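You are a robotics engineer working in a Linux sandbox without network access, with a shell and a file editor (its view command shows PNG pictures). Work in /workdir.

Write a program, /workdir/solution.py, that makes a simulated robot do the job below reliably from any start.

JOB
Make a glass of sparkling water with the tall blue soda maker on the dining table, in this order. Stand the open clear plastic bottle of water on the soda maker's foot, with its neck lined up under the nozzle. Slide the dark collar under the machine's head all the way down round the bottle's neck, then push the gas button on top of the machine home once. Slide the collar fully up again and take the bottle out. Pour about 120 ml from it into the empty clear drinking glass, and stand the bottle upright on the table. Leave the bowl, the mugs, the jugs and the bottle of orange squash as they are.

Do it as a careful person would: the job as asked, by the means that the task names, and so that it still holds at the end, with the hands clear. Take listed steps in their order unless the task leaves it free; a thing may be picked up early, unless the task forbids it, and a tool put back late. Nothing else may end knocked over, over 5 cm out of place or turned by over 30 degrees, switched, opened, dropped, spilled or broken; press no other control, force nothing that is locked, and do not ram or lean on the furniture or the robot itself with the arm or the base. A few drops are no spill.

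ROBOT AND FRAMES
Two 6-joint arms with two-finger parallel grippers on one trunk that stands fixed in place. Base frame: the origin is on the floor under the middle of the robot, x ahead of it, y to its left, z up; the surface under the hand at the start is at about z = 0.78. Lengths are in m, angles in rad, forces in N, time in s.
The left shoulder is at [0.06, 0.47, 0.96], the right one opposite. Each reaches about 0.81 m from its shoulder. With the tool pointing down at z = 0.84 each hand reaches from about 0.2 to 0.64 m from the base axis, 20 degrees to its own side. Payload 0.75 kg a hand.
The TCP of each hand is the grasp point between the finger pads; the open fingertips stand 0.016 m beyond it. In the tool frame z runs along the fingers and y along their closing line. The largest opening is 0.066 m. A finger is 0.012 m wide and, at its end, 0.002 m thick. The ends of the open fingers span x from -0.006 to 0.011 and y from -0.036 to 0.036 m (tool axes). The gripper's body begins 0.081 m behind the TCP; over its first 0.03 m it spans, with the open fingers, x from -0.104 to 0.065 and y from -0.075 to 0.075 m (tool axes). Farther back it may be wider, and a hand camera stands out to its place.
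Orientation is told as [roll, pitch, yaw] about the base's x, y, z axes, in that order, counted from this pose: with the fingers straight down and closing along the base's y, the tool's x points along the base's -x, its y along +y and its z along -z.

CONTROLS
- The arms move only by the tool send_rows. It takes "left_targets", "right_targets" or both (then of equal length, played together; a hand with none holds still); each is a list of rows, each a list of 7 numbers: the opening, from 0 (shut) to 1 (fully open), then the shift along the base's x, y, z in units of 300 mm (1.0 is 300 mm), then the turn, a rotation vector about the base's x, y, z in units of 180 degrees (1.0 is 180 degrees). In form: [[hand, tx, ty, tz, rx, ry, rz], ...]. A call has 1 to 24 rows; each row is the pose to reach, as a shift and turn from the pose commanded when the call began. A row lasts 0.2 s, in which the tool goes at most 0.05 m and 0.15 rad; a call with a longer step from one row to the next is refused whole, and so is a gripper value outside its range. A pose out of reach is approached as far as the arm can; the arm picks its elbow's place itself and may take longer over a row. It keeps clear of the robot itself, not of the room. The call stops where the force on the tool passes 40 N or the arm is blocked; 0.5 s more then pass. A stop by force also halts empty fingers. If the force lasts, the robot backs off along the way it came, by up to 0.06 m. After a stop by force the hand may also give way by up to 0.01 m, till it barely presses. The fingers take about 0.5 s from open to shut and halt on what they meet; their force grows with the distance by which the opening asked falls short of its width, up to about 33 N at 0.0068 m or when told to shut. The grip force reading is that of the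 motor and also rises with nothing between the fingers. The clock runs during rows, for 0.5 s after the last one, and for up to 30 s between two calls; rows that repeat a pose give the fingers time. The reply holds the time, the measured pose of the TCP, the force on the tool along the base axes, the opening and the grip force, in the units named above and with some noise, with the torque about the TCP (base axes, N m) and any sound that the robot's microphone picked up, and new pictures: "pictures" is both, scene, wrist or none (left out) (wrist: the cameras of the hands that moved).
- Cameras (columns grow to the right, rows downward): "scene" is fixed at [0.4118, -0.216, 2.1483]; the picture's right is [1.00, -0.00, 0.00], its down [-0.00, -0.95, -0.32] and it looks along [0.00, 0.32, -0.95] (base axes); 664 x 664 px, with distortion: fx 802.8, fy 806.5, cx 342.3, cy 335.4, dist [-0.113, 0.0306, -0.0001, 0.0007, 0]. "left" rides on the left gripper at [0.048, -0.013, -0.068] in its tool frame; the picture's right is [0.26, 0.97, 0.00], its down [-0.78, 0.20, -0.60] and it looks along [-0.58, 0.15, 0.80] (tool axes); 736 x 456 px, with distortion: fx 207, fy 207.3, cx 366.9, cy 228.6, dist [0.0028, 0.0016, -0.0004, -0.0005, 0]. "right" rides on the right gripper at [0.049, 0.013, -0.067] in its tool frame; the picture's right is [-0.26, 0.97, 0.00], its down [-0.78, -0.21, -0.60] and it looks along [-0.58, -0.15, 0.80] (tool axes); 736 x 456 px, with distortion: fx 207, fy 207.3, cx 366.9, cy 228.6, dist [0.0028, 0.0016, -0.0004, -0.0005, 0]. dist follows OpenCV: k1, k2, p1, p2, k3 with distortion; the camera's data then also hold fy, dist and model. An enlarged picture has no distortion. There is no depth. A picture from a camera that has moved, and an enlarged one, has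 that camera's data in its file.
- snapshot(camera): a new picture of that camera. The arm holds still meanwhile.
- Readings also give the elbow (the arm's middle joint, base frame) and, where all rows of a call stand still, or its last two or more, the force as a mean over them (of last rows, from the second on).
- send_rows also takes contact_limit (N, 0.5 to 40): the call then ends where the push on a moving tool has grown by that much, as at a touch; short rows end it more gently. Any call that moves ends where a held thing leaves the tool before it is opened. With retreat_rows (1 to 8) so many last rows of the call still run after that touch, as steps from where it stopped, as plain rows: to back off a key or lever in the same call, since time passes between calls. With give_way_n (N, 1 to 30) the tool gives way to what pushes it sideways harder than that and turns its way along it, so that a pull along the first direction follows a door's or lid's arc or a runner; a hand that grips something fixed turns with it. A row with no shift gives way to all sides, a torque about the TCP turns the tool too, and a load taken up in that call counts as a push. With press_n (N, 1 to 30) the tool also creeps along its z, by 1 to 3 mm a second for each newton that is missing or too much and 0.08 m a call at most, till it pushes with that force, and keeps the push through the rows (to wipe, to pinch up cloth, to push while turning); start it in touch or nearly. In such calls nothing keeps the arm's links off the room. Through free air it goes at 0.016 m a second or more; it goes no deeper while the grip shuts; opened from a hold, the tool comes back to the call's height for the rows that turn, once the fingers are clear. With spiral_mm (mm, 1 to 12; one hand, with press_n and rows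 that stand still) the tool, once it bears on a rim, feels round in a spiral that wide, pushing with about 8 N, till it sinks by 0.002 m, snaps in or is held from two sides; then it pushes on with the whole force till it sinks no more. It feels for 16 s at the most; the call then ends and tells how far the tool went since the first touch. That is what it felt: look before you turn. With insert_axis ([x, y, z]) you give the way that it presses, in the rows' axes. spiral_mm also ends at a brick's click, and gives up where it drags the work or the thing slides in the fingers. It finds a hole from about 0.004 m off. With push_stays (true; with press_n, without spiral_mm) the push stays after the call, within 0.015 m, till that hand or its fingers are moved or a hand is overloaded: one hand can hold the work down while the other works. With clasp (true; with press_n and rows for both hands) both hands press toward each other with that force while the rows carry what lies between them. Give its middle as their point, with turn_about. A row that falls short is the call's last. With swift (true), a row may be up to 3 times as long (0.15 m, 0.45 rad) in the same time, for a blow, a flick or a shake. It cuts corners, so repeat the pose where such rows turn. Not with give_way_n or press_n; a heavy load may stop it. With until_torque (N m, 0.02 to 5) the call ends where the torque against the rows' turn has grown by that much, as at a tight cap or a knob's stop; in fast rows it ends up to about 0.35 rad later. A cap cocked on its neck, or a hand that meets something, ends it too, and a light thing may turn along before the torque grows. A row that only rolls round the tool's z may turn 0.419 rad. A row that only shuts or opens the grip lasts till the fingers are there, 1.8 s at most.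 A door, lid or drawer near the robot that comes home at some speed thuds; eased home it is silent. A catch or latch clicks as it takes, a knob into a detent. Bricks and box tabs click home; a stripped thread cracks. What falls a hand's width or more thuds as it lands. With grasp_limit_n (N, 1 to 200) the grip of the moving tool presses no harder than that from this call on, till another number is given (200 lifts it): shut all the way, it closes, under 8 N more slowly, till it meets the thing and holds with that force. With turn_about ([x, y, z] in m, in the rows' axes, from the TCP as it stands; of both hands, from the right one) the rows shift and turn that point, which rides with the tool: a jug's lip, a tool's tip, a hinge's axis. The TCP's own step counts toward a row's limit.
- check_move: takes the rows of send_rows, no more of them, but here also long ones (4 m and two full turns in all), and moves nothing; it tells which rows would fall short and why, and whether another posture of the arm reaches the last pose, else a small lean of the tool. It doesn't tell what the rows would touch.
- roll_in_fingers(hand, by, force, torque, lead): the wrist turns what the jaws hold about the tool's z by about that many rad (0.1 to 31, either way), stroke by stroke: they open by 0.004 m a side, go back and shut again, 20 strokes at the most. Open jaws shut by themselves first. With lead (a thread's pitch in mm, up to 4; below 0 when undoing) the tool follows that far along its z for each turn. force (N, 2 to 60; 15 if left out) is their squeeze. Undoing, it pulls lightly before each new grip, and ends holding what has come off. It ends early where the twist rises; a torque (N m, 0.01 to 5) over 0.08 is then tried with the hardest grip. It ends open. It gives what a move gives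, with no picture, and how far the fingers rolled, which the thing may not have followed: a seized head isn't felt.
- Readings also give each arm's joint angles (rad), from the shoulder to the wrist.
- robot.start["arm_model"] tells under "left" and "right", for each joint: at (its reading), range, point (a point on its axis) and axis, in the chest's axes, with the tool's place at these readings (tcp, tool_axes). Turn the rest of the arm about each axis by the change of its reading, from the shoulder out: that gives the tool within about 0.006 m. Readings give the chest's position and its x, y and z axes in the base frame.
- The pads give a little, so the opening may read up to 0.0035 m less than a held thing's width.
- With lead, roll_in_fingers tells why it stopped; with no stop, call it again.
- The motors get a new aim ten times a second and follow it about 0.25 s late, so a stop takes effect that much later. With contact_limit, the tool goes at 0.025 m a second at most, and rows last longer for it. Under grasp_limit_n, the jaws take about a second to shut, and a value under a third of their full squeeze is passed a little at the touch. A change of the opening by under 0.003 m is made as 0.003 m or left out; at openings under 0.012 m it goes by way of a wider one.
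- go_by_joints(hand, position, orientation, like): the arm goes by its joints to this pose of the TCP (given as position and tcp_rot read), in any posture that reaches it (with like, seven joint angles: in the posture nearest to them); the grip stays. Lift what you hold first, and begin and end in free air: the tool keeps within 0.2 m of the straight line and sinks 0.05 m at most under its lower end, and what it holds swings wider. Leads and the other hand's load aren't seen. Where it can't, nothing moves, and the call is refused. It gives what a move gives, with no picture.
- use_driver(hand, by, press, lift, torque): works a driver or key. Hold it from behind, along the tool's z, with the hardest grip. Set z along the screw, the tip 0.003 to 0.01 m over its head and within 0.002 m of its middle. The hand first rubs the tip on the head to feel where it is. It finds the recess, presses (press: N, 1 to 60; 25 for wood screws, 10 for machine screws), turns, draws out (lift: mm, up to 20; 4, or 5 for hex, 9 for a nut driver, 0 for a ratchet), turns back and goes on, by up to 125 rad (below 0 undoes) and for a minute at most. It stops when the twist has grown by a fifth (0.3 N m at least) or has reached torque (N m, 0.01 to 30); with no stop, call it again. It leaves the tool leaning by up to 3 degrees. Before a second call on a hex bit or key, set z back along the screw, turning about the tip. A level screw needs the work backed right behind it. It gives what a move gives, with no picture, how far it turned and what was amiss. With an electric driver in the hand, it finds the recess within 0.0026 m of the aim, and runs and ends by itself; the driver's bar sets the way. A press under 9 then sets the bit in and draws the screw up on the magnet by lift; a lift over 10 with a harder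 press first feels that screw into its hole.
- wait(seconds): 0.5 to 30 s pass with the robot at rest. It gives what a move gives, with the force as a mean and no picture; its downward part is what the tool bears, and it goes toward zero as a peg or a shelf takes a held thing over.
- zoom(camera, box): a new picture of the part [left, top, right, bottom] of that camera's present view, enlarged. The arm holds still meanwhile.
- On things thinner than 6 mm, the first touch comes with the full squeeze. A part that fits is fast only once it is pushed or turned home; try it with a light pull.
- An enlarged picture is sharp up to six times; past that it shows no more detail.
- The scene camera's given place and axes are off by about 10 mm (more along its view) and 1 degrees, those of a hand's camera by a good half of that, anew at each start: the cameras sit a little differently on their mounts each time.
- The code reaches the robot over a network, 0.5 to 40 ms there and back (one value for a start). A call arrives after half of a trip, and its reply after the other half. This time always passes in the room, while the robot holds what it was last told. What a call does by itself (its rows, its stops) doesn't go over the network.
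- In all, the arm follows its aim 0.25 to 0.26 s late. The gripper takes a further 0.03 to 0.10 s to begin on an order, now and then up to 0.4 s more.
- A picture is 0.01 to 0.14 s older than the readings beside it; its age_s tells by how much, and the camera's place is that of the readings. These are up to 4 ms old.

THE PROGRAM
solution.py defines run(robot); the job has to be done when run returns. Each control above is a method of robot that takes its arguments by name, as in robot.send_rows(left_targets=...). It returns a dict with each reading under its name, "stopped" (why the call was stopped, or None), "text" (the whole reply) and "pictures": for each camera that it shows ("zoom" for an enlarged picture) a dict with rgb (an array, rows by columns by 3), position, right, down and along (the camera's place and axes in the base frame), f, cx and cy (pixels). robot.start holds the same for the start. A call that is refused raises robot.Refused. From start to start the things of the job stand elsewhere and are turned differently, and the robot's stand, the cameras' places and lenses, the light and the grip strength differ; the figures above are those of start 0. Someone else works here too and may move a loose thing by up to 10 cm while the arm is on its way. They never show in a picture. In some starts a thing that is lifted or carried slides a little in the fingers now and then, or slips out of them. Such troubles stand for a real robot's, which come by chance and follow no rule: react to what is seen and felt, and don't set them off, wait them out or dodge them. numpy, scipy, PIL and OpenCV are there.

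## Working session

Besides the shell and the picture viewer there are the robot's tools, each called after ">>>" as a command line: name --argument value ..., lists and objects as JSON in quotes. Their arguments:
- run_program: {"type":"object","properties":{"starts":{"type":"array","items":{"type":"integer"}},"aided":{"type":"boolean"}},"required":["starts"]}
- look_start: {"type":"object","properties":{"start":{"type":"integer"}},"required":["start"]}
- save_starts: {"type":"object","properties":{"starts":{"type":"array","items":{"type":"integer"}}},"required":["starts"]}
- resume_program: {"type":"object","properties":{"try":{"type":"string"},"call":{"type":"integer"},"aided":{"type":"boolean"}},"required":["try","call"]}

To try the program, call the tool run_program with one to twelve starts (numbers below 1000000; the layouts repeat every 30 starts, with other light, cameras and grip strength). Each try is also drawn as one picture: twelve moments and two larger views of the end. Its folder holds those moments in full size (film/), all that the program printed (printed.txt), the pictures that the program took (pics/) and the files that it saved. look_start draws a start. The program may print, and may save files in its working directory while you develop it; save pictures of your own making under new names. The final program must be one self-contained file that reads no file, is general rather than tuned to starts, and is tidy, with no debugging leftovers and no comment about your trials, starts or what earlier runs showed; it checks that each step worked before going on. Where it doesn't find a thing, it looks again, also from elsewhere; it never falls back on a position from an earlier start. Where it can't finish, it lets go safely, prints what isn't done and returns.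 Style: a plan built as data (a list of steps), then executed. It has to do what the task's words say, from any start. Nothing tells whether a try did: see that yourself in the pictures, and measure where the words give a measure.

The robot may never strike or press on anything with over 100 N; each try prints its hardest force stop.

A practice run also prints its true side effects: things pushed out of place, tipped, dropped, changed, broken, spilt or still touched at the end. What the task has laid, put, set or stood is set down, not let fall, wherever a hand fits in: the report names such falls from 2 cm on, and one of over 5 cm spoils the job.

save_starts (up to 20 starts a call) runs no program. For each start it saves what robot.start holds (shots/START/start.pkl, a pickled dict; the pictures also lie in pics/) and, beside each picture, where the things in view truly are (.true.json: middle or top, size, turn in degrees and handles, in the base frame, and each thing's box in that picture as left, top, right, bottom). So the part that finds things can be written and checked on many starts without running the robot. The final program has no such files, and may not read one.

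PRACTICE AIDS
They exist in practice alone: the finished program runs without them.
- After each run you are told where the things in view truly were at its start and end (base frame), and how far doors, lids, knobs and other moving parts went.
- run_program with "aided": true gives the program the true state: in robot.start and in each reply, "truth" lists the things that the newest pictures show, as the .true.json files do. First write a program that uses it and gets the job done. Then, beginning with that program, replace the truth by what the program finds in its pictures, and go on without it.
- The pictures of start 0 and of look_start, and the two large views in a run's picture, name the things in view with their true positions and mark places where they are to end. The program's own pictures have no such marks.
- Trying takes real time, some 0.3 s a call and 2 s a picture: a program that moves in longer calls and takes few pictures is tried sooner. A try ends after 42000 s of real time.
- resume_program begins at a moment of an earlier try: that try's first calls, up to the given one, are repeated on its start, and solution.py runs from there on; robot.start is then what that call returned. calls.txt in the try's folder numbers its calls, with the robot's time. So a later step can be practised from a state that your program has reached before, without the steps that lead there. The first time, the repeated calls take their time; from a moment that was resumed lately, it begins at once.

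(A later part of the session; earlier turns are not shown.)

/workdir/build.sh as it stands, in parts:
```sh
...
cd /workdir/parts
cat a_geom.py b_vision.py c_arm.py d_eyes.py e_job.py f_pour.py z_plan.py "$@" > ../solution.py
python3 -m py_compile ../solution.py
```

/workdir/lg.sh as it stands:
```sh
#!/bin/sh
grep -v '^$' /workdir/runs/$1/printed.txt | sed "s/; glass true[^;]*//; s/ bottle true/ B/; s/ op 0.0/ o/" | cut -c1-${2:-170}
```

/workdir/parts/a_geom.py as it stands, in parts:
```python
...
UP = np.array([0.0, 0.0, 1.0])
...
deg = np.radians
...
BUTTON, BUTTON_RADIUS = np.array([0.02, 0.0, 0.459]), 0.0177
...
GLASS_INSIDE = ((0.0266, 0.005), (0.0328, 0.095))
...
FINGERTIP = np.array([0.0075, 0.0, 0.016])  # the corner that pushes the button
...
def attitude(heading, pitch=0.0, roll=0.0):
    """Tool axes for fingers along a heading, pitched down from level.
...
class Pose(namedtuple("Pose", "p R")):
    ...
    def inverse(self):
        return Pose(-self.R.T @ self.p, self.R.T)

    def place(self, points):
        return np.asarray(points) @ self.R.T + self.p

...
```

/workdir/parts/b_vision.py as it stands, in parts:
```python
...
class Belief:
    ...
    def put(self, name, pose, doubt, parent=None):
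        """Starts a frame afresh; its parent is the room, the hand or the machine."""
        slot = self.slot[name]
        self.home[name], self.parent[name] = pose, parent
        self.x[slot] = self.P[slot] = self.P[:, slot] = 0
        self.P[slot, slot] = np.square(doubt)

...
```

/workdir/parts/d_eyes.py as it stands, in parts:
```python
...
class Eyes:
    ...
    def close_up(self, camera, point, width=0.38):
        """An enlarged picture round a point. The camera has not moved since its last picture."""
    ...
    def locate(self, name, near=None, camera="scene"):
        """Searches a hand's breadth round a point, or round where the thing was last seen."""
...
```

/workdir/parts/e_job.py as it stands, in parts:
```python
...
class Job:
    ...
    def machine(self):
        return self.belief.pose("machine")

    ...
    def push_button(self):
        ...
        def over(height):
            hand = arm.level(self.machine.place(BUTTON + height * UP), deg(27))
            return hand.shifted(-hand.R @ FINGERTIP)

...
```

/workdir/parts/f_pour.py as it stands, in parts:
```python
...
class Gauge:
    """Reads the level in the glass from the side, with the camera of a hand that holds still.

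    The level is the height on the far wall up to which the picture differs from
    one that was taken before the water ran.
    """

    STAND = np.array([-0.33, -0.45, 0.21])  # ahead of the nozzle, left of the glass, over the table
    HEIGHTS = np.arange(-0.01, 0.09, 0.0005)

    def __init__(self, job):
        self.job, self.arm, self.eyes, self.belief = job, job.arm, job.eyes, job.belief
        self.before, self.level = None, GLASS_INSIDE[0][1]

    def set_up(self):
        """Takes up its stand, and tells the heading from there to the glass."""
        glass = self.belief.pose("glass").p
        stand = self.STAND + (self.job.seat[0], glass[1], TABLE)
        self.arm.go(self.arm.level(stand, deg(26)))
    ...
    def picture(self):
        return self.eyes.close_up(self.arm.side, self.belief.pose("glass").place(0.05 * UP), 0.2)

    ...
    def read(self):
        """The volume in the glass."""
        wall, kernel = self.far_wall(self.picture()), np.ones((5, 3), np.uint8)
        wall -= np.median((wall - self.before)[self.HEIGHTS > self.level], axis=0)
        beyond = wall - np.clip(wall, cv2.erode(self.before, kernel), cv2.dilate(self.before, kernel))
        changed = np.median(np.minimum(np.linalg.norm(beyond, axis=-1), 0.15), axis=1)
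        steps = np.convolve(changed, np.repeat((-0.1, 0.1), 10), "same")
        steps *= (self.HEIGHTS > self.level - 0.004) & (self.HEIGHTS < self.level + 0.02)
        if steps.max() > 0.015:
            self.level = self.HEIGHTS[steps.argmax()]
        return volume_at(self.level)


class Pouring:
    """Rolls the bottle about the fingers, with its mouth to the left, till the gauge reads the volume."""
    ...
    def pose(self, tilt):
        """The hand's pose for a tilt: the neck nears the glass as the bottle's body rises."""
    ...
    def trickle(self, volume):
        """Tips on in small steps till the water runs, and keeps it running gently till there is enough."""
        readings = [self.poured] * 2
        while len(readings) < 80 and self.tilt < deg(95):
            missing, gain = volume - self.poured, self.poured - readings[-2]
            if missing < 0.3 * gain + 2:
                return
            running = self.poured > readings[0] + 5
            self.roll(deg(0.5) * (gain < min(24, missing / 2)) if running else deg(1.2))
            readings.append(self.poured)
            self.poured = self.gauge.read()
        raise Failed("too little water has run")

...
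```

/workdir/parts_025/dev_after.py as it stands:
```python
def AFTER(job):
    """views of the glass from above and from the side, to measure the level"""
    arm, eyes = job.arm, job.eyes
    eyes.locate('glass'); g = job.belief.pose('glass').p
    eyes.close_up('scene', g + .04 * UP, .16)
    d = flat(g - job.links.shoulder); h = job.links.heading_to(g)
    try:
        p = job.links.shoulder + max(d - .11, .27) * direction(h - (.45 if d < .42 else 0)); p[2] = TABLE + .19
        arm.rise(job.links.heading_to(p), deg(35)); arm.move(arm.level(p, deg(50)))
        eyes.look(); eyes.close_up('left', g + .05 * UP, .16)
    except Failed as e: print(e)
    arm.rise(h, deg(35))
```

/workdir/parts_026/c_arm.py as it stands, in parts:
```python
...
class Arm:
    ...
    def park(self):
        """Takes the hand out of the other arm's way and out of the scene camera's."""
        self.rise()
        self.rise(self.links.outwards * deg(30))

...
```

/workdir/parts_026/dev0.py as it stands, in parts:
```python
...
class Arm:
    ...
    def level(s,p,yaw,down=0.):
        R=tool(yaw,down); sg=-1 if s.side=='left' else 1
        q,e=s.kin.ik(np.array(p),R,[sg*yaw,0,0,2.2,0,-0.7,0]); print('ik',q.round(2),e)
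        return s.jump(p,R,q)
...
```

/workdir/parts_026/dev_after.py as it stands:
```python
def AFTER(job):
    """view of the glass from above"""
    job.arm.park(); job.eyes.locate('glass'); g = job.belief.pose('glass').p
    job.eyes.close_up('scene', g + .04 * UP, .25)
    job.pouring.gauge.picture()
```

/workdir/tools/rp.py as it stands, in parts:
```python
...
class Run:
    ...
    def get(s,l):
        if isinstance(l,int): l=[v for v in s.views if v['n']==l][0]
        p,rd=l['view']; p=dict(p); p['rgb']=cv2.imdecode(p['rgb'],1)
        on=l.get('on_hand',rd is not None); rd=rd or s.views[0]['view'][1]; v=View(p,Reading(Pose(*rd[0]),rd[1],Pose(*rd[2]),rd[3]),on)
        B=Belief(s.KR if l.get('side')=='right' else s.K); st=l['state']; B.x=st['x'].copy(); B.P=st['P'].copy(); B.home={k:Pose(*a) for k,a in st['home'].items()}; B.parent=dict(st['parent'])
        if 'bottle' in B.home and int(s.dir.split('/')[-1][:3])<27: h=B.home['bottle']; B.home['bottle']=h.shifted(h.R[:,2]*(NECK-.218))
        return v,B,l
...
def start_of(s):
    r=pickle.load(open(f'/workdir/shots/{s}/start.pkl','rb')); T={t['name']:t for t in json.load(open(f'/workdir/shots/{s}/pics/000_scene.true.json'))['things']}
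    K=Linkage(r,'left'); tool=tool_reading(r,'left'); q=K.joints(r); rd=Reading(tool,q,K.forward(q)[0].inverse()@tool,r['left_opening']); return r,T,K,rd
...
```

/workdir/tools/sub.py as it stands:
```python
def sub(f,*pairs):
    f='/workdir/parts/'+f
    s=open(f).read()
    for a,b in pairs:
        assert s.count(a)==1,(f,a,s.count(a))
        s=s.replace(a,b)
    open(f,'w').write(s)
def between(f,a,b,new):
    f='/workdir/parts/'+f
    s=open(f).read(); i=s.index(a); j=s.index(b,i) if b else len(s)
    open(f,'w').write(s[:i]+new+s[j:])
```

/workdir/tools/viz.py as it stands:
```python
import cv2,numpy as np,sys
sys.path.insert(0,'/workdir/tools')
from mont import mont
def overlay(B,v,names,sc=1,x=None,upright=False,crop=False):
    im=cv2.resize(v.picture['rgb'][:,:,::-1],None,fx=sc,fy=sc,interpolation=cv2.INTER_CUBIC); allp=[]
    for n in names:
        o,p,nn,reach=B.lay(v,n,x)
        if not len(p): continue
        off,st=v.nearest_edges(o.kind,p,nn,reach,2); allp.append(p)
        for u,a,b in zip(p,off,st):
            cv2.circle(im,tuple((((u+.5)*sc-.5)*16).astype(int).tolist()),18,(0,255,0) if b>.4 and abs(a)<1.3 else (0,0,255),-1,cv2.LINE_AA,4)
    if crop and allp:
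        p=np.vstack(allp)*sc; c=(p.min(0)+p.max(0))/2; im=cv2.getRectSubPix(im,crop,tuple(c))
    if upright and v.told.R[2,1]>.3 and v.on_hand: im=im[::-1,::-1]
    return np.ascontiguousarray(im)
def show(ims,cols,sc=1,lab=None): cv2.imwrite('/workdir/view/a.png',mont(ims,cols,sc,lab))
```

```bash
cd /workdir && python3 - <<'E'
import sys; sys.path.insert(0,'tools')
from rp import *
for s in (0,2,6,7):
  R=Run(f'027_start{s}'); last=None
  for l in R.views:
    t=l['truth'].get("soda maker's seat")
    if t and (t['top'],t.get('turn'))!=last: last=(t['top'],t.get('turn')); print(s,l['n'],last,l['by'][:70])
E
grep -v '^$' runs/027_start6/printed.txt | sed "s/; glass true[^;]*//; s/ bottle true/ B/; s/ op 0.0/ o/" | awk '/^190 /{f=1} f{print} /^235 /{exit}' | cut -c1-170
```

```text
0 0 ([0.59, 0.2, 0.795], None) _job
0 102 ([0.59, 0.199, 0.795], None) close_up<recheck_machine<slide_collar
0 156 ([0.589, 0.198, 0.795], None) close_up<recheck_machine<slide_collar
2 0 ([0.59, 0.2, 0.795], None) _job
2 168 ([0.589, 0.198, 0.795], None) close_up<recheck_machine<slide_collar
6 0 ([0.59, 0.2, 0.795], None) _job
6 149 ([0.59, 0.198, 0.795], None) close_up<recheck_machine<slide_collar
6 209 ([0.585, 0.195, 0.795], None) close_up<recheck_machine<slide_collar
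7 0 ([0.59, 0.2, 0.795], None) _job
7 235 ([0.59, 0.199, 0.795], None) close_up<recheck_machine<slide_collar
190 t205 set_grip<slide_collar [-62.6, -1.3, 248.0] F[-11, 4, 2] pitch 11.9 roll 86.4 o092
191 t206 move<push<drive_tab<slide_collar [-62.6, -1.0, 248.0] F[1, -4, -13] pitch 12.1 roll 85.5 o092
192 t207 push<drive_tab<slide_collar [-62.6, -1.0, 248.2] F[-2, -3, -19] pitch 13.4 roll 85.3 o099
193 t209 push<drive_tab<slide_collar [-59.5, 2.5, 256.1] F[12, -6, -12] pitch 10.7 roll 85.5 o082
194 t210 push<drive_tab<slide_collar [-58.4, 2.7, 266.7] F[10, 0, -11] pitch 7.2 roll 85.8 o071
195 t212 push<drive_tab<slide_collar [-59.2, 1.8, 274.8] F[12, -2, -11] pitch 4.3 roll 85.7 o068
196 t213 push<drive_tab<slide_collar [-60.4, -0.9, 285.6] F[8, -2, -10] pitch 1.1 roll 85.6 o065
197 t214 push<drive_tab<slide_collar [-60.8, -1.2, 292.1] F[8, -1, -11] pitch -0.8 roll 85.8 o065
198 t216 push<drive_tab<slide_collar [-62.1, -2.4, 299.9] F[4, 2, -13] pitch -3.2 roll 85.7 o068
199 t217 push<drive_tab<slide_collar [-62.3, -2.5, 307.0] F[-4, 6, -15] pitch -5.2 roll 85.7 o071
200 t218 push<drive_tab<slide_collar [-62.0, -2.7, 315.1] F[-11, 7, -16] pitch -7.1 roll 85.8 o075
201 t219 push<drive_tab<slide_collar [-61.8, -2.7, 322.7] F[-8, 9, -17] pitch -8.9 roll 85.9 o082
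202 t220 push<drive_tab<slide_collar [-61.3, -3.2, 328.8] F[-10, 10, -17] pitch -10.2 roll 86.2 o088
203 t221 push<drive_tab<slide_collar [-61.5, -3.5, 333.2] F[-9, 9, -19] pitch -11.2 roll 86.2 o092
204 t222 push<drive_tab<slide_collar [-61.5, -3.3, 340.2] F[-11, 9, -16] pitch -12.8 roll 86.2 o099
205 t223 push<drive_tab<slide_collar [-61.6, -3.4, 344.1] F[-10, 8, -15] pitch -13.7 roll 86.0 o105
206 t225 set_grip<slide_collar [-61.7, -3.5, 343.5] F[1, 0, 0] pitch -13.6 roll 86.3 o102
207 t226 set_grip<slide_collar [-62.9, -4.8, 344.5] F[-2, 1, -7] pitch -14.0 roll 86.0 o364
208 t228 move<slide_collar [-113.8, 33.1, 342.2] F[12, -6, -3] pitch -0.2 roll 86.3 o364
   210 look ('collar',) -> 1.0 [0.67, 0.78, 0.78] B [2.0, 0.0, 130.0] tilt 0 err [5.5, 2.5, -0.9]; collar 0.0/-0.0031
211 t230 move<slide_collar [-154.6, 57.6, 341.1] F[10, -6, -2] pitch 0.3 roll 86.3 o364
Done: slide the collar up.
212 t232 swing<rise<park<prepare<watch_glass [-237.9, 109.9, 341.6] F[10, -6, 2] pitch 4.0 roll 6.2 o364
213 t234 swing<rise<park<prepare<watch_glass [-229.1, 453.5, 341.4] F[10, 4, 4] pitch 4.5 roll 6.8 o364
   214 locate ('glass',) -> 1.0 [0.92, 0.92, 0.92] B [2.0, 0.0, 130.0] tilt 0 err [5.5, 2.5, -0.8]; collar 0.0/-0.0031
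216 t236 swing<rise<go<set_up<prepare<watch_glass [-249.7, -831.9, 342.2] F[-1, -2, 2] pitch 4.1 roll 4.9 o656
217 t238 swing<rise<go<set_up<prepare<watch_glass [-327.4, -391.2, 340.8] F[3, 4, -1] pitch 4.3 roll 5.1 o656
218 t240 move<go<set_up<prepare<watch_glass [-338.9, -401.5, 206.3] F[1, -1, 3] pitch 26.7 roll 26.4 o656
   219 look ('machine',) -> 1.0 [0.62, 0.78, 0.85] B [2.0, 0.0, 130.0] tilt 0 err [5.5, 2.5, -0.8]; collar 0.0/-0.0000
Done: point the right hand's camera at the glass.
220 t241 swing<rise<go<reach_neck<pick_up<take_out [-230.4, 453.9, 340.8] F[4, 4, 2] pitch 4.4 roll 6.6 o364
221 t243 swing<rise<go<reach_neck<pick_up<take_out [-229.4, 130.6, 341.6] F[-1, 2, 1] pitch 4.3 roll 6.4 o364
222 t245 move<go<reach_neck<pick_up<take_out [-137.4, 71.9, 225.8] F[-10, 4, 4] pitch 0.7 roll 3.3 o364
223 t246 set_grip<reach_neck<pick_up<take_out [-137.0, 71.3, 226.0] F[-7, 2, 6] pitch 0.2 roll 3.0 o66
224 t248 move<settle<halt<reach_neck<pick_up<take_out [-133.5, 77.1, 226.3] F[0, -2, -8] pitch 0.3 roll 2.9 o66
   225 look ('bottle',) -> 1.0 [0.89, 0.69] base [0.1, 1.5, 15.0] B [2.0, 0.0, 130.0] tilt 0 err [-1.8, 1.5, -1.0]; collar 0.0/-0.0032
226 t250 move<settle<halt<reach_neck<pick_up<take_out [-61.0, 37.5, 225.6] F[-10, 7, 3] pitch 0.3 roll 3.3 o66
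227 t251 move<settle<halt<reach_neck<pick_up<take_out [-60.6, 34.5, 228.7] F[-2, 1, -10] pitch -0.3 roll 3.3 o66
   228 look ('bottle',) -> 1.0 [0.78, 0.69] base [2.0, -0.9, 17.0] B [2.0, 0.0, 130.0] tilt 0 err [0.1, -0.9, 1.0]; collar 0.0/-0.0032
229 t253 move<glide<reach_neck<pick_up<take_out [-43.6, 22.9, 228.5] F[-11, 7, 3] pitch -0.7 roll 3.1 o66
230 t254 move<glide<reach_neck<pick_up<take_out [-27.3, 17.6, 229.6] F[-12, 6, 2] pitch 0.1 roll 3.7 o66
   231 look ('bottle',) -> 1.0 [0.88, 0.73] base [2.5, -0.7, 16.7] B [2.0, 0.0, 130.0] tilt 0 err [0.5, -0.8, 0.7]; collar 0.0/-0.0032
232 t256 move<glide<reach_neck<pick_up<take_out [-12.9, 7.2, 230.9] F[-12, 6, 1] pitch 0.2 roll 3.5 o66
233 t257 move<glide<reach_neck<pick_up<take_out [2.7, -1.7, 228.8] F[-12, 7, 2] pitch -0.3 roll 3.3 o66
   234 look ('bottle',) -> 1.0 [0.88, 0.66] base [3.0, -0.9, 15.9] B [2.0, 0.0, 130.0] tilt 0 err [1.1, -0.9, -0.1]; collar 0.0/-0.0031
235 t258 move<settle<reach_neck<pick_up<take_out [3.6, -2.0, 226.0] F[12, -7, -7] pitch 0.2 roll 3.6 o66
```

```bash
cd /workdir && grep -v '^$' runs/027_start7/printed.txt | sed "s/; glass true[^;]*//; s/ bottle true/ B/; s/ op 0.0/ o/" | awk '/Done: point the right/{f=1} f{print} /^356 /{exit}' | cut -c1-210
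```

```text
Done: point the right hand's camera at the glass.
246 t274 swing<rise<go<reach_neck<pick_up<take_out [-227.2, 437.4, 342.1] F[0, 1, -2] pitch 4.2 roll 3.6 o359
247 t275 swing<rise<go<reach_neck<pick_up<take_out [-221.2, 119.1, 340.2] F[10, -4, -2] pitch 4.7 roll 4.1 o359
248 t277 move<go<reach_neck<pick_up<take_out [-142.8, 73.4, 225.4] F[-7, 6, 5] pitch 0.4 roll 1.5 o359
249 t279 set_grip<reach_neck<pick_up<take_out [-142.8, 71.7, 226.3] F[-8, 4, 4] pitch -0.1 roll 1.5 o659
250 t280 move<settle<halt<reach_neck<pick_up<take_out [-138.9, 75.2, 227.8] F[0, 0, -12] pitch -0.2 roll 0.9 o659
   251 look ('bottle',) -> 0.0 [0.89, 0.52] base [2.5, 2.8, 15.4] B [3.0, 3.0, 130.0] tilt 0 err [-0.4, -0.2, -0.6]; collar 0.0001/-0.0028
252 t283 move<settle<halt<reach_neck<pick_up<take_out [-60.9, 34.2, 229.4] F[-11, 5, 3] pitch -0.0 roll 1.6 o659
253 t284 move<settle<halt<reach_neck<pick_up<take_out [-58.8, 34.9, 227.7] F[-11, 5, 4] pitch 0.2 roll 1.5 o659
   254 look ('bottle',) -> 1.0 [0.74, 0.64] base [0.5, 3.7, 17.1] B [3.0, 3.0, 130.0] tilt 0 err [-2.4, 0.7, 1.1]; collar 0.0001/-0.0028
255 t286 move<glide<reach_neck<pick_up<take_out [-42.0, 27.4, 230.3] F[-11, 8, 3] pitch -1.2 roll 1.2 o659
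256 t287 move<glide<reach_neck<pick_up<take_out [-30.1, 19.7, 230.1] F[-12, 7, 1] pitch 0.1 roll 0.5 o659
   257 look ('bottle',) -> 1.0 [0.87, 0.66] base [2.3, 2.7, 14.7] B [3.0, 3.0, 130.0] tilt 0 err [-0.6, -0.2, -1.3]; collar 0.0001/-0.0028
258 t288 move<glide<reach_neck<pick_up<take_out [-13.8, 10.2, 228.7] F[-13, 8, 2] pitch 0.3 roll 0.6 o659
259 t290 move<glide<reach_neck<pick_up<take_out [2.9, 4.0, 227.8] F[-13, 8, 2] pitch 0.0 roll 0.6 o659
   260 look ('bottle',) -> 1.0 [0.92, 0.59] base [3.3, 2.6, 14.1] B [3.0, 3.0, 130.0] tilt 0 err [0.3, -0.3, -1.9]; collar 0.0001/-0.0028
261 t292 set_grip<pick_up<take_out [4.4, 3.3, 227.8] F[-12, 5, 2] pitch -0.2 roll 0.6 o362
262 t293 move<pick_up<take_out [5.0, 2.8, 233.4] F[0, 0, -16] pitch -0.1 roll 0.4 o354
   263 look ('bottle',) -> 1.0 [0.92, 0.64] base [3.4, -1.6, 17.8] held [1.8, -0.1, -1.5] [1.1, -0.4] lean [0.1, 1.3] B [3.0, 1.0, 134.0] tilt 1 err [0.7, 0.0, -2.3]; collar 0.0001/-0.0028
264 t295 move<settle<shift<take_out [5.2, -2.5, 236.9] F[0, 1, -17] pitch 0.4 roll 1.1 o354
   265 look ('bottle',) -> 1.0 [0.92, 0.67] base [4.3, -2.4, 22.0] held [2.4, -0.1, -1.1] [1.1, -0.6] lean [-0.1, 0.1] B [3.0, -2.0, 138.0] tilt 0 err [1.1, -0.2, -2.0]; collar 0.0001/-0.0028
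266 t297 move<shift<take_out [-15.1, -13.9, 235.5] F[16, -10, -11] pitch 0.8 roll 1.5 o354
   267 look ('bottle',) -> 1.0 [0.96, 0.61] base [-17.4, -12.7, 19.6] held [2.4, -0.3, -1.1] [1.5, -0.7] lean [0.3, -0.0] B [-17.0, -13.0, 137.0] tilt 1 err [0.2, 0.2, -3.4]; collar 0.0001/-0.0028
268 t298 move<shift<take_out [-34.1, -25.5, 237.8] F[15, -10, -10] pitch 0.9 roll 1.5 o354
   269 look ('bottle',) -> 1.0 [0.94, 0.69] base [-36.2, -24.0, 22.2] held [2.4, -0.4, -1.3] [1.3, -0.8] lean [0.1, -0.2] B [-36.0, -25.0, 139.0] tilt 1 err [0.1, 0.5, -2.8]; collar 0.0001/-0.0028
270 t300 move<shift<take_out [-56.1, -37.1, 242.0] F[14, -9, -14] pitch 0.5 roll 0.9 o354
   271 look ('bottle',) -> 1.0 [0.9, 0.65] base [-55.8, -36.6, 26.0] held [2.2, -0.2, -1.6] [0.9, -1.1] lean [-0.5, 0.1] B [-56.0, -38.0, 144.0] tilt 1 err [-0.8, 1.5, -4.0]; collar 0.0001/-0.0028
272 t301 move<shift<take_out [-75.4, -46.9, 237.7] F[14, -10, -11] pitch 1.2 roll 1.1 o354
   273 look ('bottle',) -> 1.0 [0.87, 0.68] base [-78.7, -42.8, 22.8] held [1.6, -0.2, -1.8] [0.6, -0.4] lean [0.5, -0.7] B [-77.0, -47.0, 140.0] tilt 0 err [-0.6, 2.7, -3.2]; collar 0.0001/-0.0028
274 t303 move<shift<take_out [-96.3, -58.5, 239.1] F[14, -10, -11] pitch 0.6 roll 0.5 o354
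   275 look ('bottle',) -> 1.0 [0.77, 0.71] base [-97.5, -56.1, 24.3] held [1.9, -0.2, -1.7] [0.7, -0.4] lean [0.1, -0.3] B [-97.0, -60.0, 142.0] tilt 1 err [-0.3, 3.3, -3.7]; collar 0.0001/-0.0028
276 t304 move<shift<take_out [-116.5, -70.2, 240.7] F[14, -10, -11] pitch 0.2 roll 0.0 o354
   277 look ('bottle',) -> 1.0 [0.85, 0.77] base [-113.1, -70.1, 25.3] held [2.9, -0.2, -2.0] [-0.0, -1.4] lean [-1.3, 0.3] B [-117.0, -73.0, 143.0] tilt 1 err [1.5, 3.5, -3.7]; collar 0.0001/-0.0028
278 t306 move<shift<take_out [-137.3, -81.3, 242.3] F[11, -11, -14] pitch 1.3 roll 1.3 o354
   279 look ('bottle',) -> 1.0 [1.0, 0.71] base [-142.7, -80.8, 28.3] held [1.8, -0.2, -1.6] [0.5, -0.5] lean [1.0, 0.1] B [-141.0, -84.0, 145.0] tilt 1 err [0.4, 3.3, -2.7]; collar 0.0001/-0.0028
280 t308 move<settle<shift<take_out [-137.7, -80.3, 239.6] F[0, -3, 4] pitch 0.8 roll 0.8 o354
Done: take the bottle out.
281 t310 move<carry<pour [-175.6, 27.1, 240.3] F[10, -10, -12] pitch 0.4 roll 0.4 o351
   282 look ('bottle',) -> 1.0 [0.85, 0.73] base [-172.1, 26.8, 25.7] held [2.4, -0.4, -1.8] [0.7, -1.9] lean [-1.6, 0.6] B [-175.0, 27.0, 140.0] tilt 2 err [-0.2, 1.0, -0.3]; collar 0.0001/-0.0028
283 t313 move<carry<pour [-213.4, 129.8, 239.3] F[13, -8, -15] pitch 2.0 roll 2.1 o346
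   284 look ('bottle',) -> 1.0 [0.91, 0.73] base [-218.0, 132.9, 18.6] held [7.7, -0.1, -3.3] [0.3, -1.5] lean [0.4, -0.4] B [-216.0, 131.0, 132.0] tilt 1 err [-1.1, 1.1, 0.6]; collar 0.0001/-0.0028
   285 look ('bottle',) -> 1.0 [0.93, 0.78] base [-218.5, 132.8, 18.8] held [7.6, 0.0, -3.5] [0.3, -1.4] lean [0.6, -0.3] B [-216.0, 131.0, 132.0] tilt 1 err [-1.4, 1.1, 0.8]; collar 0.0001/-0.0028
Trying to pour 120 ml into the glass: the bottle has slid in the fingers.
286 t315 move<glide<recover [-215.6, 132.2, 245.6] F[13, -8, -15] pitch 1.6 roll 1.6 o346
287 t316 move<glide<recover [-195.6, 125.9, 245.9] F[-13, 2, 1] pitch 1.4 roll 1.5 o346
288 t317 move<glide<recover [-176.0, 117.4, 245.4] F[-10, 7, 1] pitch 1.5 roll 1.6 o346
289 t318 move<glide<recover [-156.8, 107.9, 246.8] F[-10, 8, -3] pitch 1.1 roll 1.1 o346
290 t320 move<settle<set_down<recover [-157.3, 107.8, 227.8] F[2, -3, 6] pitch 1.0 roll 1.1 o346
   291 look ('bottle',) -> 1.0 [0.9, 0.79] base [-158.4, 108.0, 7.3] held [7.9, 0.3, -3.0] [0.3, -1.5] lean [-0.5, 0.2] B [-159.0, 108.0, 121.0] tilt 1 err [-0.3, 0.3, 0.3]; collar 0.0001/-0.0028
292 t321 move<set_down<recover [-158.5, 107.8, 223.1] F[1, -3, 5] pitch 1.0 roll 1.1 o346
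293 t322 move<push<set_down<recover [-158.8, 108.1, 222.3] F[1, -3, 6] pitch 0.8 roll 0.9 o346
294 t323 push<set_down<recover [-158.5, 108.2, 222.2] F[2, -3, 9] pitch -0.0 roll 0.3 o348
295 t324 push<set_down<recover [-158.0, 108.4, 222.1] F[1, 0, 11] pitch -0.9 roll 0.9 o348
296 t325 set_grip<let_go<set_down<recover [-157.8, 108.9, 222.1] F[2, -3, 0] pitch -0.9 roll 1.0 o348
297 t326 set_grip<let_go<set_down<recover [-158.0, 108.8, 221.6] F[1, 0, -1] pitch -0.7 roll 0.8 o656
298 t328 move<glide<let_go<set_down<recover [-176.6, 116.9, 221.7] F[11, -4, -7] pitch -1.0 roll 1.0 o656
299 t329 move<glide<let_go<set_down<recover [-194.1, 126.7, 222.8] F[10, -8, -13] pitch -1.2 roll 1.3 o656
300 t330 move<glide<let_go<set_down<recover [-211.7, 133.2, 221.6] F[11, -3, -13] pitch -0.7 roll 0.8 o656
   301 look ('bottle',) -> 1.0 [0.89, 0.78] base [-158.5, 110.8, 0.3] B [-157.0, 110.0, 114.0] tilt 0 err [-1.5, 0.8, 0.3]; collar 0.0001/-0.0028
302 t332 move<let_go<set_down<recover [-243.1, 147.8, 221.1] F[9, -7, -12] pitch -0.6 roll 0.7 o656
303 t333 swing<rise<park<recover [-214.2, 135.5, 334.1] F[4, 1, -11] pitch 5.1 roll 5.1 o656
304 t335 swing<rise<park<recover [-227.2, 436.9, 339.2] F[-3, -4, 0] pitch 4.4 roll 4.4 o656
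   306 locate ('bottle',) -> 1.0 [0.7, 0.63, 0.63, 0.63] base [-157.2, 111.1, 0.3] B [-157.0, 110.0, 114.0] tilt 0 err [-0.2, 1.0, 0.3]; collar 0.0001/-0.0028
307 t338 swing<rise<recover [-221.9, 117.9, 337.2] F[6, -1, -5] pitch 4.9 roll 4.9 o656
   308 look () -> 1.0 [0.88] B [-157.0, 110.0, 114.0] tilt 0 err [-0.2, 0.9, 0.3]; collar 0.0001/-0.0028
309 t339 swing<rise<park<prepare<pour [-224.6, 115.8, 337.8] F[0, -1, -4] pitch 4.7 roll 4.9 o656
310 t341 swing<rise<park<prepare<pour [-228.3, 436.2, 340.3] F[-7, -5, -3] pitch 4.3 roll 4.6 o656
   311 locate ('glass',) -> 1.0 [0.8, 0.8, 0.8] B [-157.0, 110.0, 114.0] tilt 0 err [-0.2, 0.9, 0.3]; collar 0.0001/-0.0028
313 t343 swing<rise<go<set_up<prepare<pour [-410.4, -356.9, 339.3] F[4, 10, 2] pitch 4.9 roll 5.5 o659
314 t344 swing<rise<go<set_up<prepare<pour [-409.5, -358.0, 339.8] F[2, 10, 1] pitch 4.8 roll 5.4 o659
315 t347 move<go<set_up<prepare<pour [-334.0, -184.3, 208.9] F[-6, -11, 0] pitch 25.9 roll 26.1 o659
   316 look ('machine',) -> 1.0 [0.77, 0.79, 0.91] B [-157.0, 110.0, 114.0] tilt 0 err [-0.2, 0.9, 0.3]; collar 0.0001/-0.0000
   317 locate ('bottle',) -> 1.0 [0.63, 0.63, 0.63] base [-157.2, 111.0, 0.3] B [-157.0, 110.0, 114.0] tilt 0 err [-0.1, 0.9, 0.3]; collar 0.0001/-0.0028
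318 t349 swing<rise<go<reach_neck<pick_up<take_out<pour [-228.3, 437.8, 342.4] F[-7, -2, -1] pitch 4.2 roll 4.4 o656
319 t350 swing<rise<go<reach_neck<pick_up<take_out<pour [-213.3, 137.3, 341.3] F[6, -1, -2] pitch 4.3 roll 4.5 o656
320 t352 move<go<reach_neck<pick_up<take_out<pour [-243.4, 146.7, 211.1] F[0, -4, 10] pitch 0.7 roll 1.4 o656
321 t353 move<settle<halt<reach_neck<pick_up<take_out<pour [-243.5, 149.8, 212.6] F[9, -2, -5] pitch 0.0 roll 0.8 o656
   322 locate ('bottle',) -> 1.0 [0.64, 0.64, 0.64] base [-157.2, 111.0, 0.3] B [-157.0, 110.0, 114.0] tilt 0 err [-0.2, 0.9, 0.3]; collar 0.0001/-0.0028
   323 look ('bottle',) -> 1.0 [0.87, 0.65] base [-157.8, 110.8, 0.3] B [-157.0, 110.0, 114.0] tilt 0 err [-0.7, 0.7, 0.3]; collar 0.0001/-0.0028
324 t356 move<settle<halt<reach_neck<pick_up<take_out<pour [-221.8, 139.9, 212.3] F[-8, 7, 1] pitch -0.0 roll 1.2 o656
   325 locate ('bottle',) -> 1.0 [0.63, 0.64, 0.64] base [-157.2, 111.0, 0.3] B [-157.0, 110.0, 114.0] tilt 0 err [-0.2, 0.9, 0.3]; collar 0.0001/-0.0028
   326 look ('bottle',) -> 1.0 [0.88, 0.72] base [-157.6, 110.7, 0.4] B [-157.0, 110.0, 114.0] tilt 0 err [-0.6, 0.5, 0.4]; collar 0.0001/-0.0028
327 t358 move<glide<reach_neck<pick_up<take_out<pour [-205.5, 132.7, 212.8] F[-9, 5, 2] pitch 0.1 roll 1.1 o656
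328 t359 move<glide<reach_neck<pick_up<take_out<pour [-189.2, 124.5, 214.6] F[-9, 7, 2] pitch 0.1 roll 1.1 o656
   329 look ('bottle',) -> 1.0 [0.82, 0.79] base [-159.0, 111.0, 0.5] B [-157.0, 110.0, 114.0] tilt 0 err [-1.9, 0.9, 0.5]; collar 0.0001/-0.0028
330 t361 move<glide<reach_neck<pick_up<take_out<pour [-173.9, 118.0, 212.9] F[-8, 5, 2] pitch 0.1 roll 1.1 o656
331 t362 move<glide<reach_neck<pick_up<take_out<pour [-158.5, 110.3, 214.9] F[-9, 8, 2] pitch -0.2 roll 0.8 o656
   332 look ('bottle',) -> 1.0 [0.83, 0.7] base [-157.5, 111.7, 0.2] B [-157.0, 110.0, 114.0] tilt 0 err [-0.4, 1.6, 0.2]; collar 0.0001/-0.0028
333 t363 move<settle<reach_neck<pick_up<take_out<pour [-157.8, 109.3, 212.5] F[-8, 1, 7] pitch -0.2 roll 0.7 o656
334 t364 move<settle<reach_neck<pick_up<take_out<pour [-157.4, 111.1, 211.8] F[11, -5, -8] pitch -0.0 roll 1.0 o656
335 t366 set_grip<pick_up<take_out<pour [-157.3, 112.2, 213.4] F[8, -3, -3] pitch -0.1 roll 1.2 o37
336 t367 move<pick_up<take_out<pour [-156.7, 114.4, 237.2] F[1, 0, -19] pitch 0.0 roll 1.1 o354
   337 look ('bottle',) -> 1.0 [0.81, 0.69] base [-160.3, 111.0, 22.9] held [1.8, -0.1, -1.8] [0.6, 0.0] lean [0.4, 1.1] B [-158.0, 112.0, 136.0] tilt 1 err [-1.5, 1.1, 0.9]; collar 0.0001/-0.0028
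338 t369 move<settle<carry<pour [-158.7, 110.3, 239.3] F[1, 1, -19] pitch 0.2 roll 0.3 o354
339 t371 move<carry<pour [-213.7, 130.7, 241.5] F[14, -4, -16] pitch -0.2 roll 0.5 o354
   340 look ('bottle',) -> 1.0 [0.88, 0.75] base [-211.0, 130.1, 25.9] held [2.3, -0.2, -1.4] [0.8, -0.9] lean [-1.0, 0.4] B [-212.0, 130.0, 139.0] tilt 2 err [-0.9, 0.8, 0.9]; collar 0.0001/-0.0028
   341 look ('bottle',) -> 1.0 [0.86, 0.76] base [-210.8, 130.2, 26.0] held [2.4, -0.3, -1.8] [0.8, -1.0] lean [-1.1, 0.3] B [-212.0, 131.0, 139.0] tilt 2 err [-1.0, -0.2, 1.0]; collar 0.0001/-0.0028
342 t375 move<pour [-214.9, 135.6, 238.4] F[-4, 11, 0] pitch 1.2 roll 1.0 o351
343 t379 tip_to<aim<pour [-230.6, 195.1, 230.9] F[2, -8, -6] pitch 0.9 roll 33.6 o351
   344 look ('bottle',) -> 1.0 [0.95, 0.67] base [-197.3, 81.0, 48.6] held [1.7, -0.1, -0.5] [0.2, -2.5] lean [-9.7, 29.2] B [-215.0, 142.0, 142.0] tilt 31 err [-0.3, -2.5, 2.8]; collar 0.0001/-0.0028
346 t382 tip_to<aim<pour [-240.6, 227.4, 194.3] F[0, -4, 7] pitch 1.5 roll 58.2 o351
   347 look ('bottle',) -> 1.0 [0.77, 0.0, 0.67] base [-196.3, 58.7, 68.5] held [2.1, -0.3, -1.8] [-0.3, -2.8] lean [-13.3, 44.5] B [-218.0, 144.0, 139.0] tilt 56 err [-2.7, 3.8, -3.7]; collar 0.0001/-0.0028
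349 t385 tip_to<aim<pour [-245.1, 246.0, 159.4] F[2, -5, 8] pitch 1.3 roll 71.1 o351
   350 look ('bottle',) -> 1.0 [0.71, 0.0, 0.67] base [-190.8, 55.4, 75.1] held [2.5, -0.3, -1.5] [-1.3, -3.6] lean [-16.0, 50.2] B [-221.0, 153.0, 122.0] tilt 68 err [0.7, 3.0, -2.1]; collar 0.0001/-0.0028
352 t387 move<pour [-245.7, 245.6, 159.5] F[2, -5, 3] pitch 1.5 roll 73.1 o351
353 t388 wait<zero<pour [-331.3, -183.1, 206.5] F[-2, -2, 2] pitch 26.1 roll 26.4 o659
   354 look ('machine',) -> 1.0 [0.71, 0.91] B [-222.0, 154.0, 119.0] tilt 70 err [64.8, -43.1, -4.7]; collar 0.0001/-0.0000
356 t389 roll<trickle<pour [-246.2, 247.0, 156.6] F[-1, -3, 6] pitch 1.9 roll 74.2 o351
```

```bash
cd /workdir && ls; for r in 008 009 010 011 012 013; do echo "== $r"; ls runs/${r}_start0 | tr '\n' ' '; echo; grep -v '^$' runs/${r}_start0/printed.txt | grep -i "heard\|click\|hiss\|sound" | cut -c1-220 | head -8; done; grep -rhoi "heard[^']*" runs/*/printed.txt | sort | uniq -c
```

```text
__pycache__
build.sh
lg.sh
parts
parts_017
parts_025
parts_026
pics
runs
shots
solution.py
start0
tools
view
== 008
calls.txt film film.png log.pkl pics printed.txt solution.py 
   # 102 None ['heard: click']
== 009
calls.txt film film.png log.pkl pics printed.txt solution.py 
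   # 106 None ['heard: click']
== 010
calls.txt film film.png pics printed.txt solution.py 
== 011
calls.txt film film.png pics printed.txt solution.py 
106 [0.6016, 0.2048, 1.2493] ['heard: click']
== 012
calls.txt film film.png pics printed.txt solution.py 
106 [0.6013, 0.2054, 1.2491] ['heard: click']
== 013
calls.txt film film.png pics printed.txt solution.py 
[0, 0, -0.055] [0.6032, 0.2057, 1.2482] [15.0, -7.6, 22.3] {'soda maker collar': 0.095, 'soda maker gas button': 0.004, 'soda bottle': ([0.59, 0.199, 0.91], 0)} ['heard: click']
[0, 0, -0.055] [0.6041, 0.207, 1.248] [15.4, -6.8, 23.7] {'soda maker collar': 0.095, 'soda maker gas button': 0.004, 'soda bottle': ([0.59, 0.199, 0.91], 0)} ['heard: click']
     16 heard: click
```

```bash
cd /workdir && for r in 011 012 013; do echo "=== $r"; awk '/def run/{f=1} f{print}' runs/${r}_start0/solution.py | tail -45 | cut -c1-200; done; cat shots/0/pics/000_scene.true.json | head -c 2500
```

```text
=== 011
def run(robot):
    L=pickle.load(open('/workdir/runs/009_start0/log.pkl','rb'))['log']
    for i in range(3): mv(robot,[0,0,-.005],pic='both')
    mv(robot,[0,0,.015],pic='both')
    for l in L:
        if l['k']!='view' and 80<l['n']<=114:
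            r=getattr(robot,l['k'])(**l['kw']); print(l['n'],r['left_position'],[x for x in r['text'].split('\n') if 'heard' in x])
            if l['n']==106: mv(robot,[0,0,-.004]); mv(robot,[0,0,.004])
    print(tr(robot.snapshot(camera='left')))
=== 012
def run(robot):
    L=pickle.load(open('/workdir/runs/009_start0/log.pkl','rb'))['log']
    zoom(robot)
    mv(robot,[0,-.006,0]); zoom(robot)
    for l in L:
        if l['k']!='view' and 48<l['n']<=143:
            r=getattr(robot,l['k'])(**l['kw']); print(l['n'],r['left_position'],[x for x in r['text'].split('\n') if 'heard' in x])
            if l['n'] in (50,53,57): zoom(robot)
            if l['n']==57: mv(robot,[0,.006,0],g=1)
            if l['n']==79: mv(robot,[0,0,-.01]); mv(robot,[0,0,.01]); zoom(robot)
            if l['n']==106: mv(robot,[0,0,-.006]); robot.wait(seconds=3); zoom(robot); mv(robot,[0,0,.006])
            if l['n'] in (113,116,143): print(tr(robot.snapshot(camera='left')))
=== 013
def run(robot):
    robot.zoom(camera='left',box=[280,20,420,130])
    for hold in (15,0):
        mv(robot,[.128,-.063,0],6)
        mv(robot,[0,0,-.055],3)
        if hold: print(robot.wait(seconds=hold)['text'])
        mv(robot,[0,0,.055],3)
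        mv(robot,[-.128,.063,0],6)
        robot.zoom(camera='left',box=[280,20,420,130])
    robot.wait(seconds=30)
    robot.zoom(camera='left',box=[280,20,420,130])
    robot.zoom(camera='scene',box=[440,210,560,330])
{"time_s": 0.0, "things": [{"name": "soda bottle", "centre": [0.362, -0.013, 0.894], "size": [0.08, 0.078, 0.228], "yaw": 2.0, "tilt": 0, "foot_top_z": [0.78, 1.008], "box": [294, 421, 347, 486]}, {"name": "soda maker's seat", "top": [0.59, 0.2, 0.795], "size": [0.084, 0.084], "yaw": -90.0}, {"name": "soda maker collar", "centre": [0.585, 0.2, 1.15], "handles": [[0.538, 0.2, 1.122]], "moves": "slides", "axis": [0.0, 0.0, -1.0], "now": 0.0006, "shut_open": [0.0, 0.095], "box": [436, 254, 458, 280]}, {"name": "soda maker gas button", "centre": [0.61, 0.2, 1.236], "handles": [[0.61, 0.2, 1.239]], "moves": "slides", "axis": [0.0, 0.0, -1.0], "now": -0.0, "shut_open": [0.0, 0.004], "box": [499, 216, 529, 246]}, {"name": "juice glass", "centre": [0.521, 0.448, 0.828], "size": [0.07, 0.068, 0.095], "yaw": 114.0, "tilt": 0, "foot_top_z": [0.78, 0.875], "box": [394, 173, 435, 228]}, {"name": "dining table", "top": [0.44, -0.08, 0.78], "size": [1.4, 0.24], "yaw": 90.0}]}
```

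```bash
cd /workdir && python3 - <<'E'
import sys; sys.path.insert(0,'tools')
from sub import *
sub('e_job.py',('''            hand = arm.level(self.machine.place(BUTTON + height * UP), deg(27))
''','''            pitch = np.interp(height, (0.022, 0.045), deg([27, 20]))  # flatter, the hand reaches higher
            hand = arm.level(self.machine.place(BUTTON + height * UP), pitch)
'''))
sub('f_pour.py',('''            self.level = self.HEIGHTS[steps.argmax()]
''','''            self.level = max(self.HEIGHTS[steps.argmax()] - self.MENISCUS, GLASS_INSIDE[0][1] + 0.001)
'''),('''    HEIGHTS = np.arange(-0.01, 0.09, 0.0005)
''','''    HEIGHTS = np.arange(-0.01, 0.09, 0.0005)
    MENISCUS = 0.001
'''),('''            running = self.poured > readings[0] + 5
''','''            running = self.poured > readings[0] + 2
'''))
open('parts/dev_after.py','w').write('''def AFTER(job):
    """view of the glass from above"""
    job.arm.park(); job.eyes.locate('glass'); g = job.belief.pose('glass').p
    job.eyes.close_up('scene', g + .04 * UP, .25)
    job.pouring.gauge.picture()
    LEVEL(job)
def LEVEL(job):
    h = job.helper; h.belief.put('bottle', job.machine.inverse() @ job.belief.pose('bottle'), [0.003, 0.003, 3e-4, 1e-3, 1e-3, 1e-3], 'machine')
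    h.eyes.close_up('right', h.base + .11 * UP, .3)
_prepare = Pouring.prepare
def _prepare2(self): _prepare(self); LEVEL(self.job)
Pouring.prepare = _prepare2
''')
E
cat > tools/t_clear.py <<'E'
"clearance of the gripper hull from the head while pushing the button, and reach margin"
import sys; sys.path.insert(0,'/workdir/tools')
from rp import *
r,T,K,rd=start_of(0)
for h,p in ((.045,20),(.035,23),(.022,27),(0,27),(-.004,24)):
    R=attitude(0,deg(p)); tip=BUTTON+h*UP; tcp=tip-R@FINGERTIP
    pts=np.array([(.011,0,.016),(.022,0,-.035),(.027,0,-.085),(.065,0,-.052),(.065,0,-.081),(.075,0,-.11)])@R.T+tcp
    print(h,p,[ (round(x*1000),round((z-.452)*1000)) for x,_,z in pts])
E
python3 tools/t_clear.py; ./build.sh && python3 tools/mock.py 6,9 | grep "Try\|==\|Err\|File\|Not"
```

```text
0.045 20 [(19, 49), (-33, 56), (-82, 68), (-64, 21), (-91, 31), (-121, 32)]
0.035 23 [(19, 39), (-33, 49), (-81, 64), (-65, 16), (-92, 27), (-122, 29)]
0.022 27 [(18, 26), (-32, 39), (-79, 57), (-67, 9), (-93, 22), (-123, 26)]
0 27 [(18, 4), (-32, 17), (-79, 35), (-67, -13), (-93, 0), (-123, 4)]
-0.004 24 [(19, 0), (-32, 10), (-80, 26), (-66, -22), (-92, -10), (-123, -7)]
== start 6 t 380 calls 387 limit margin 0.32
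== start 9 t 371 calls 384 limit margin 0.15
```

```bash
cd /workdir && ./build.sh dev_log.py dev_after.py
```

```text
(no output)
```

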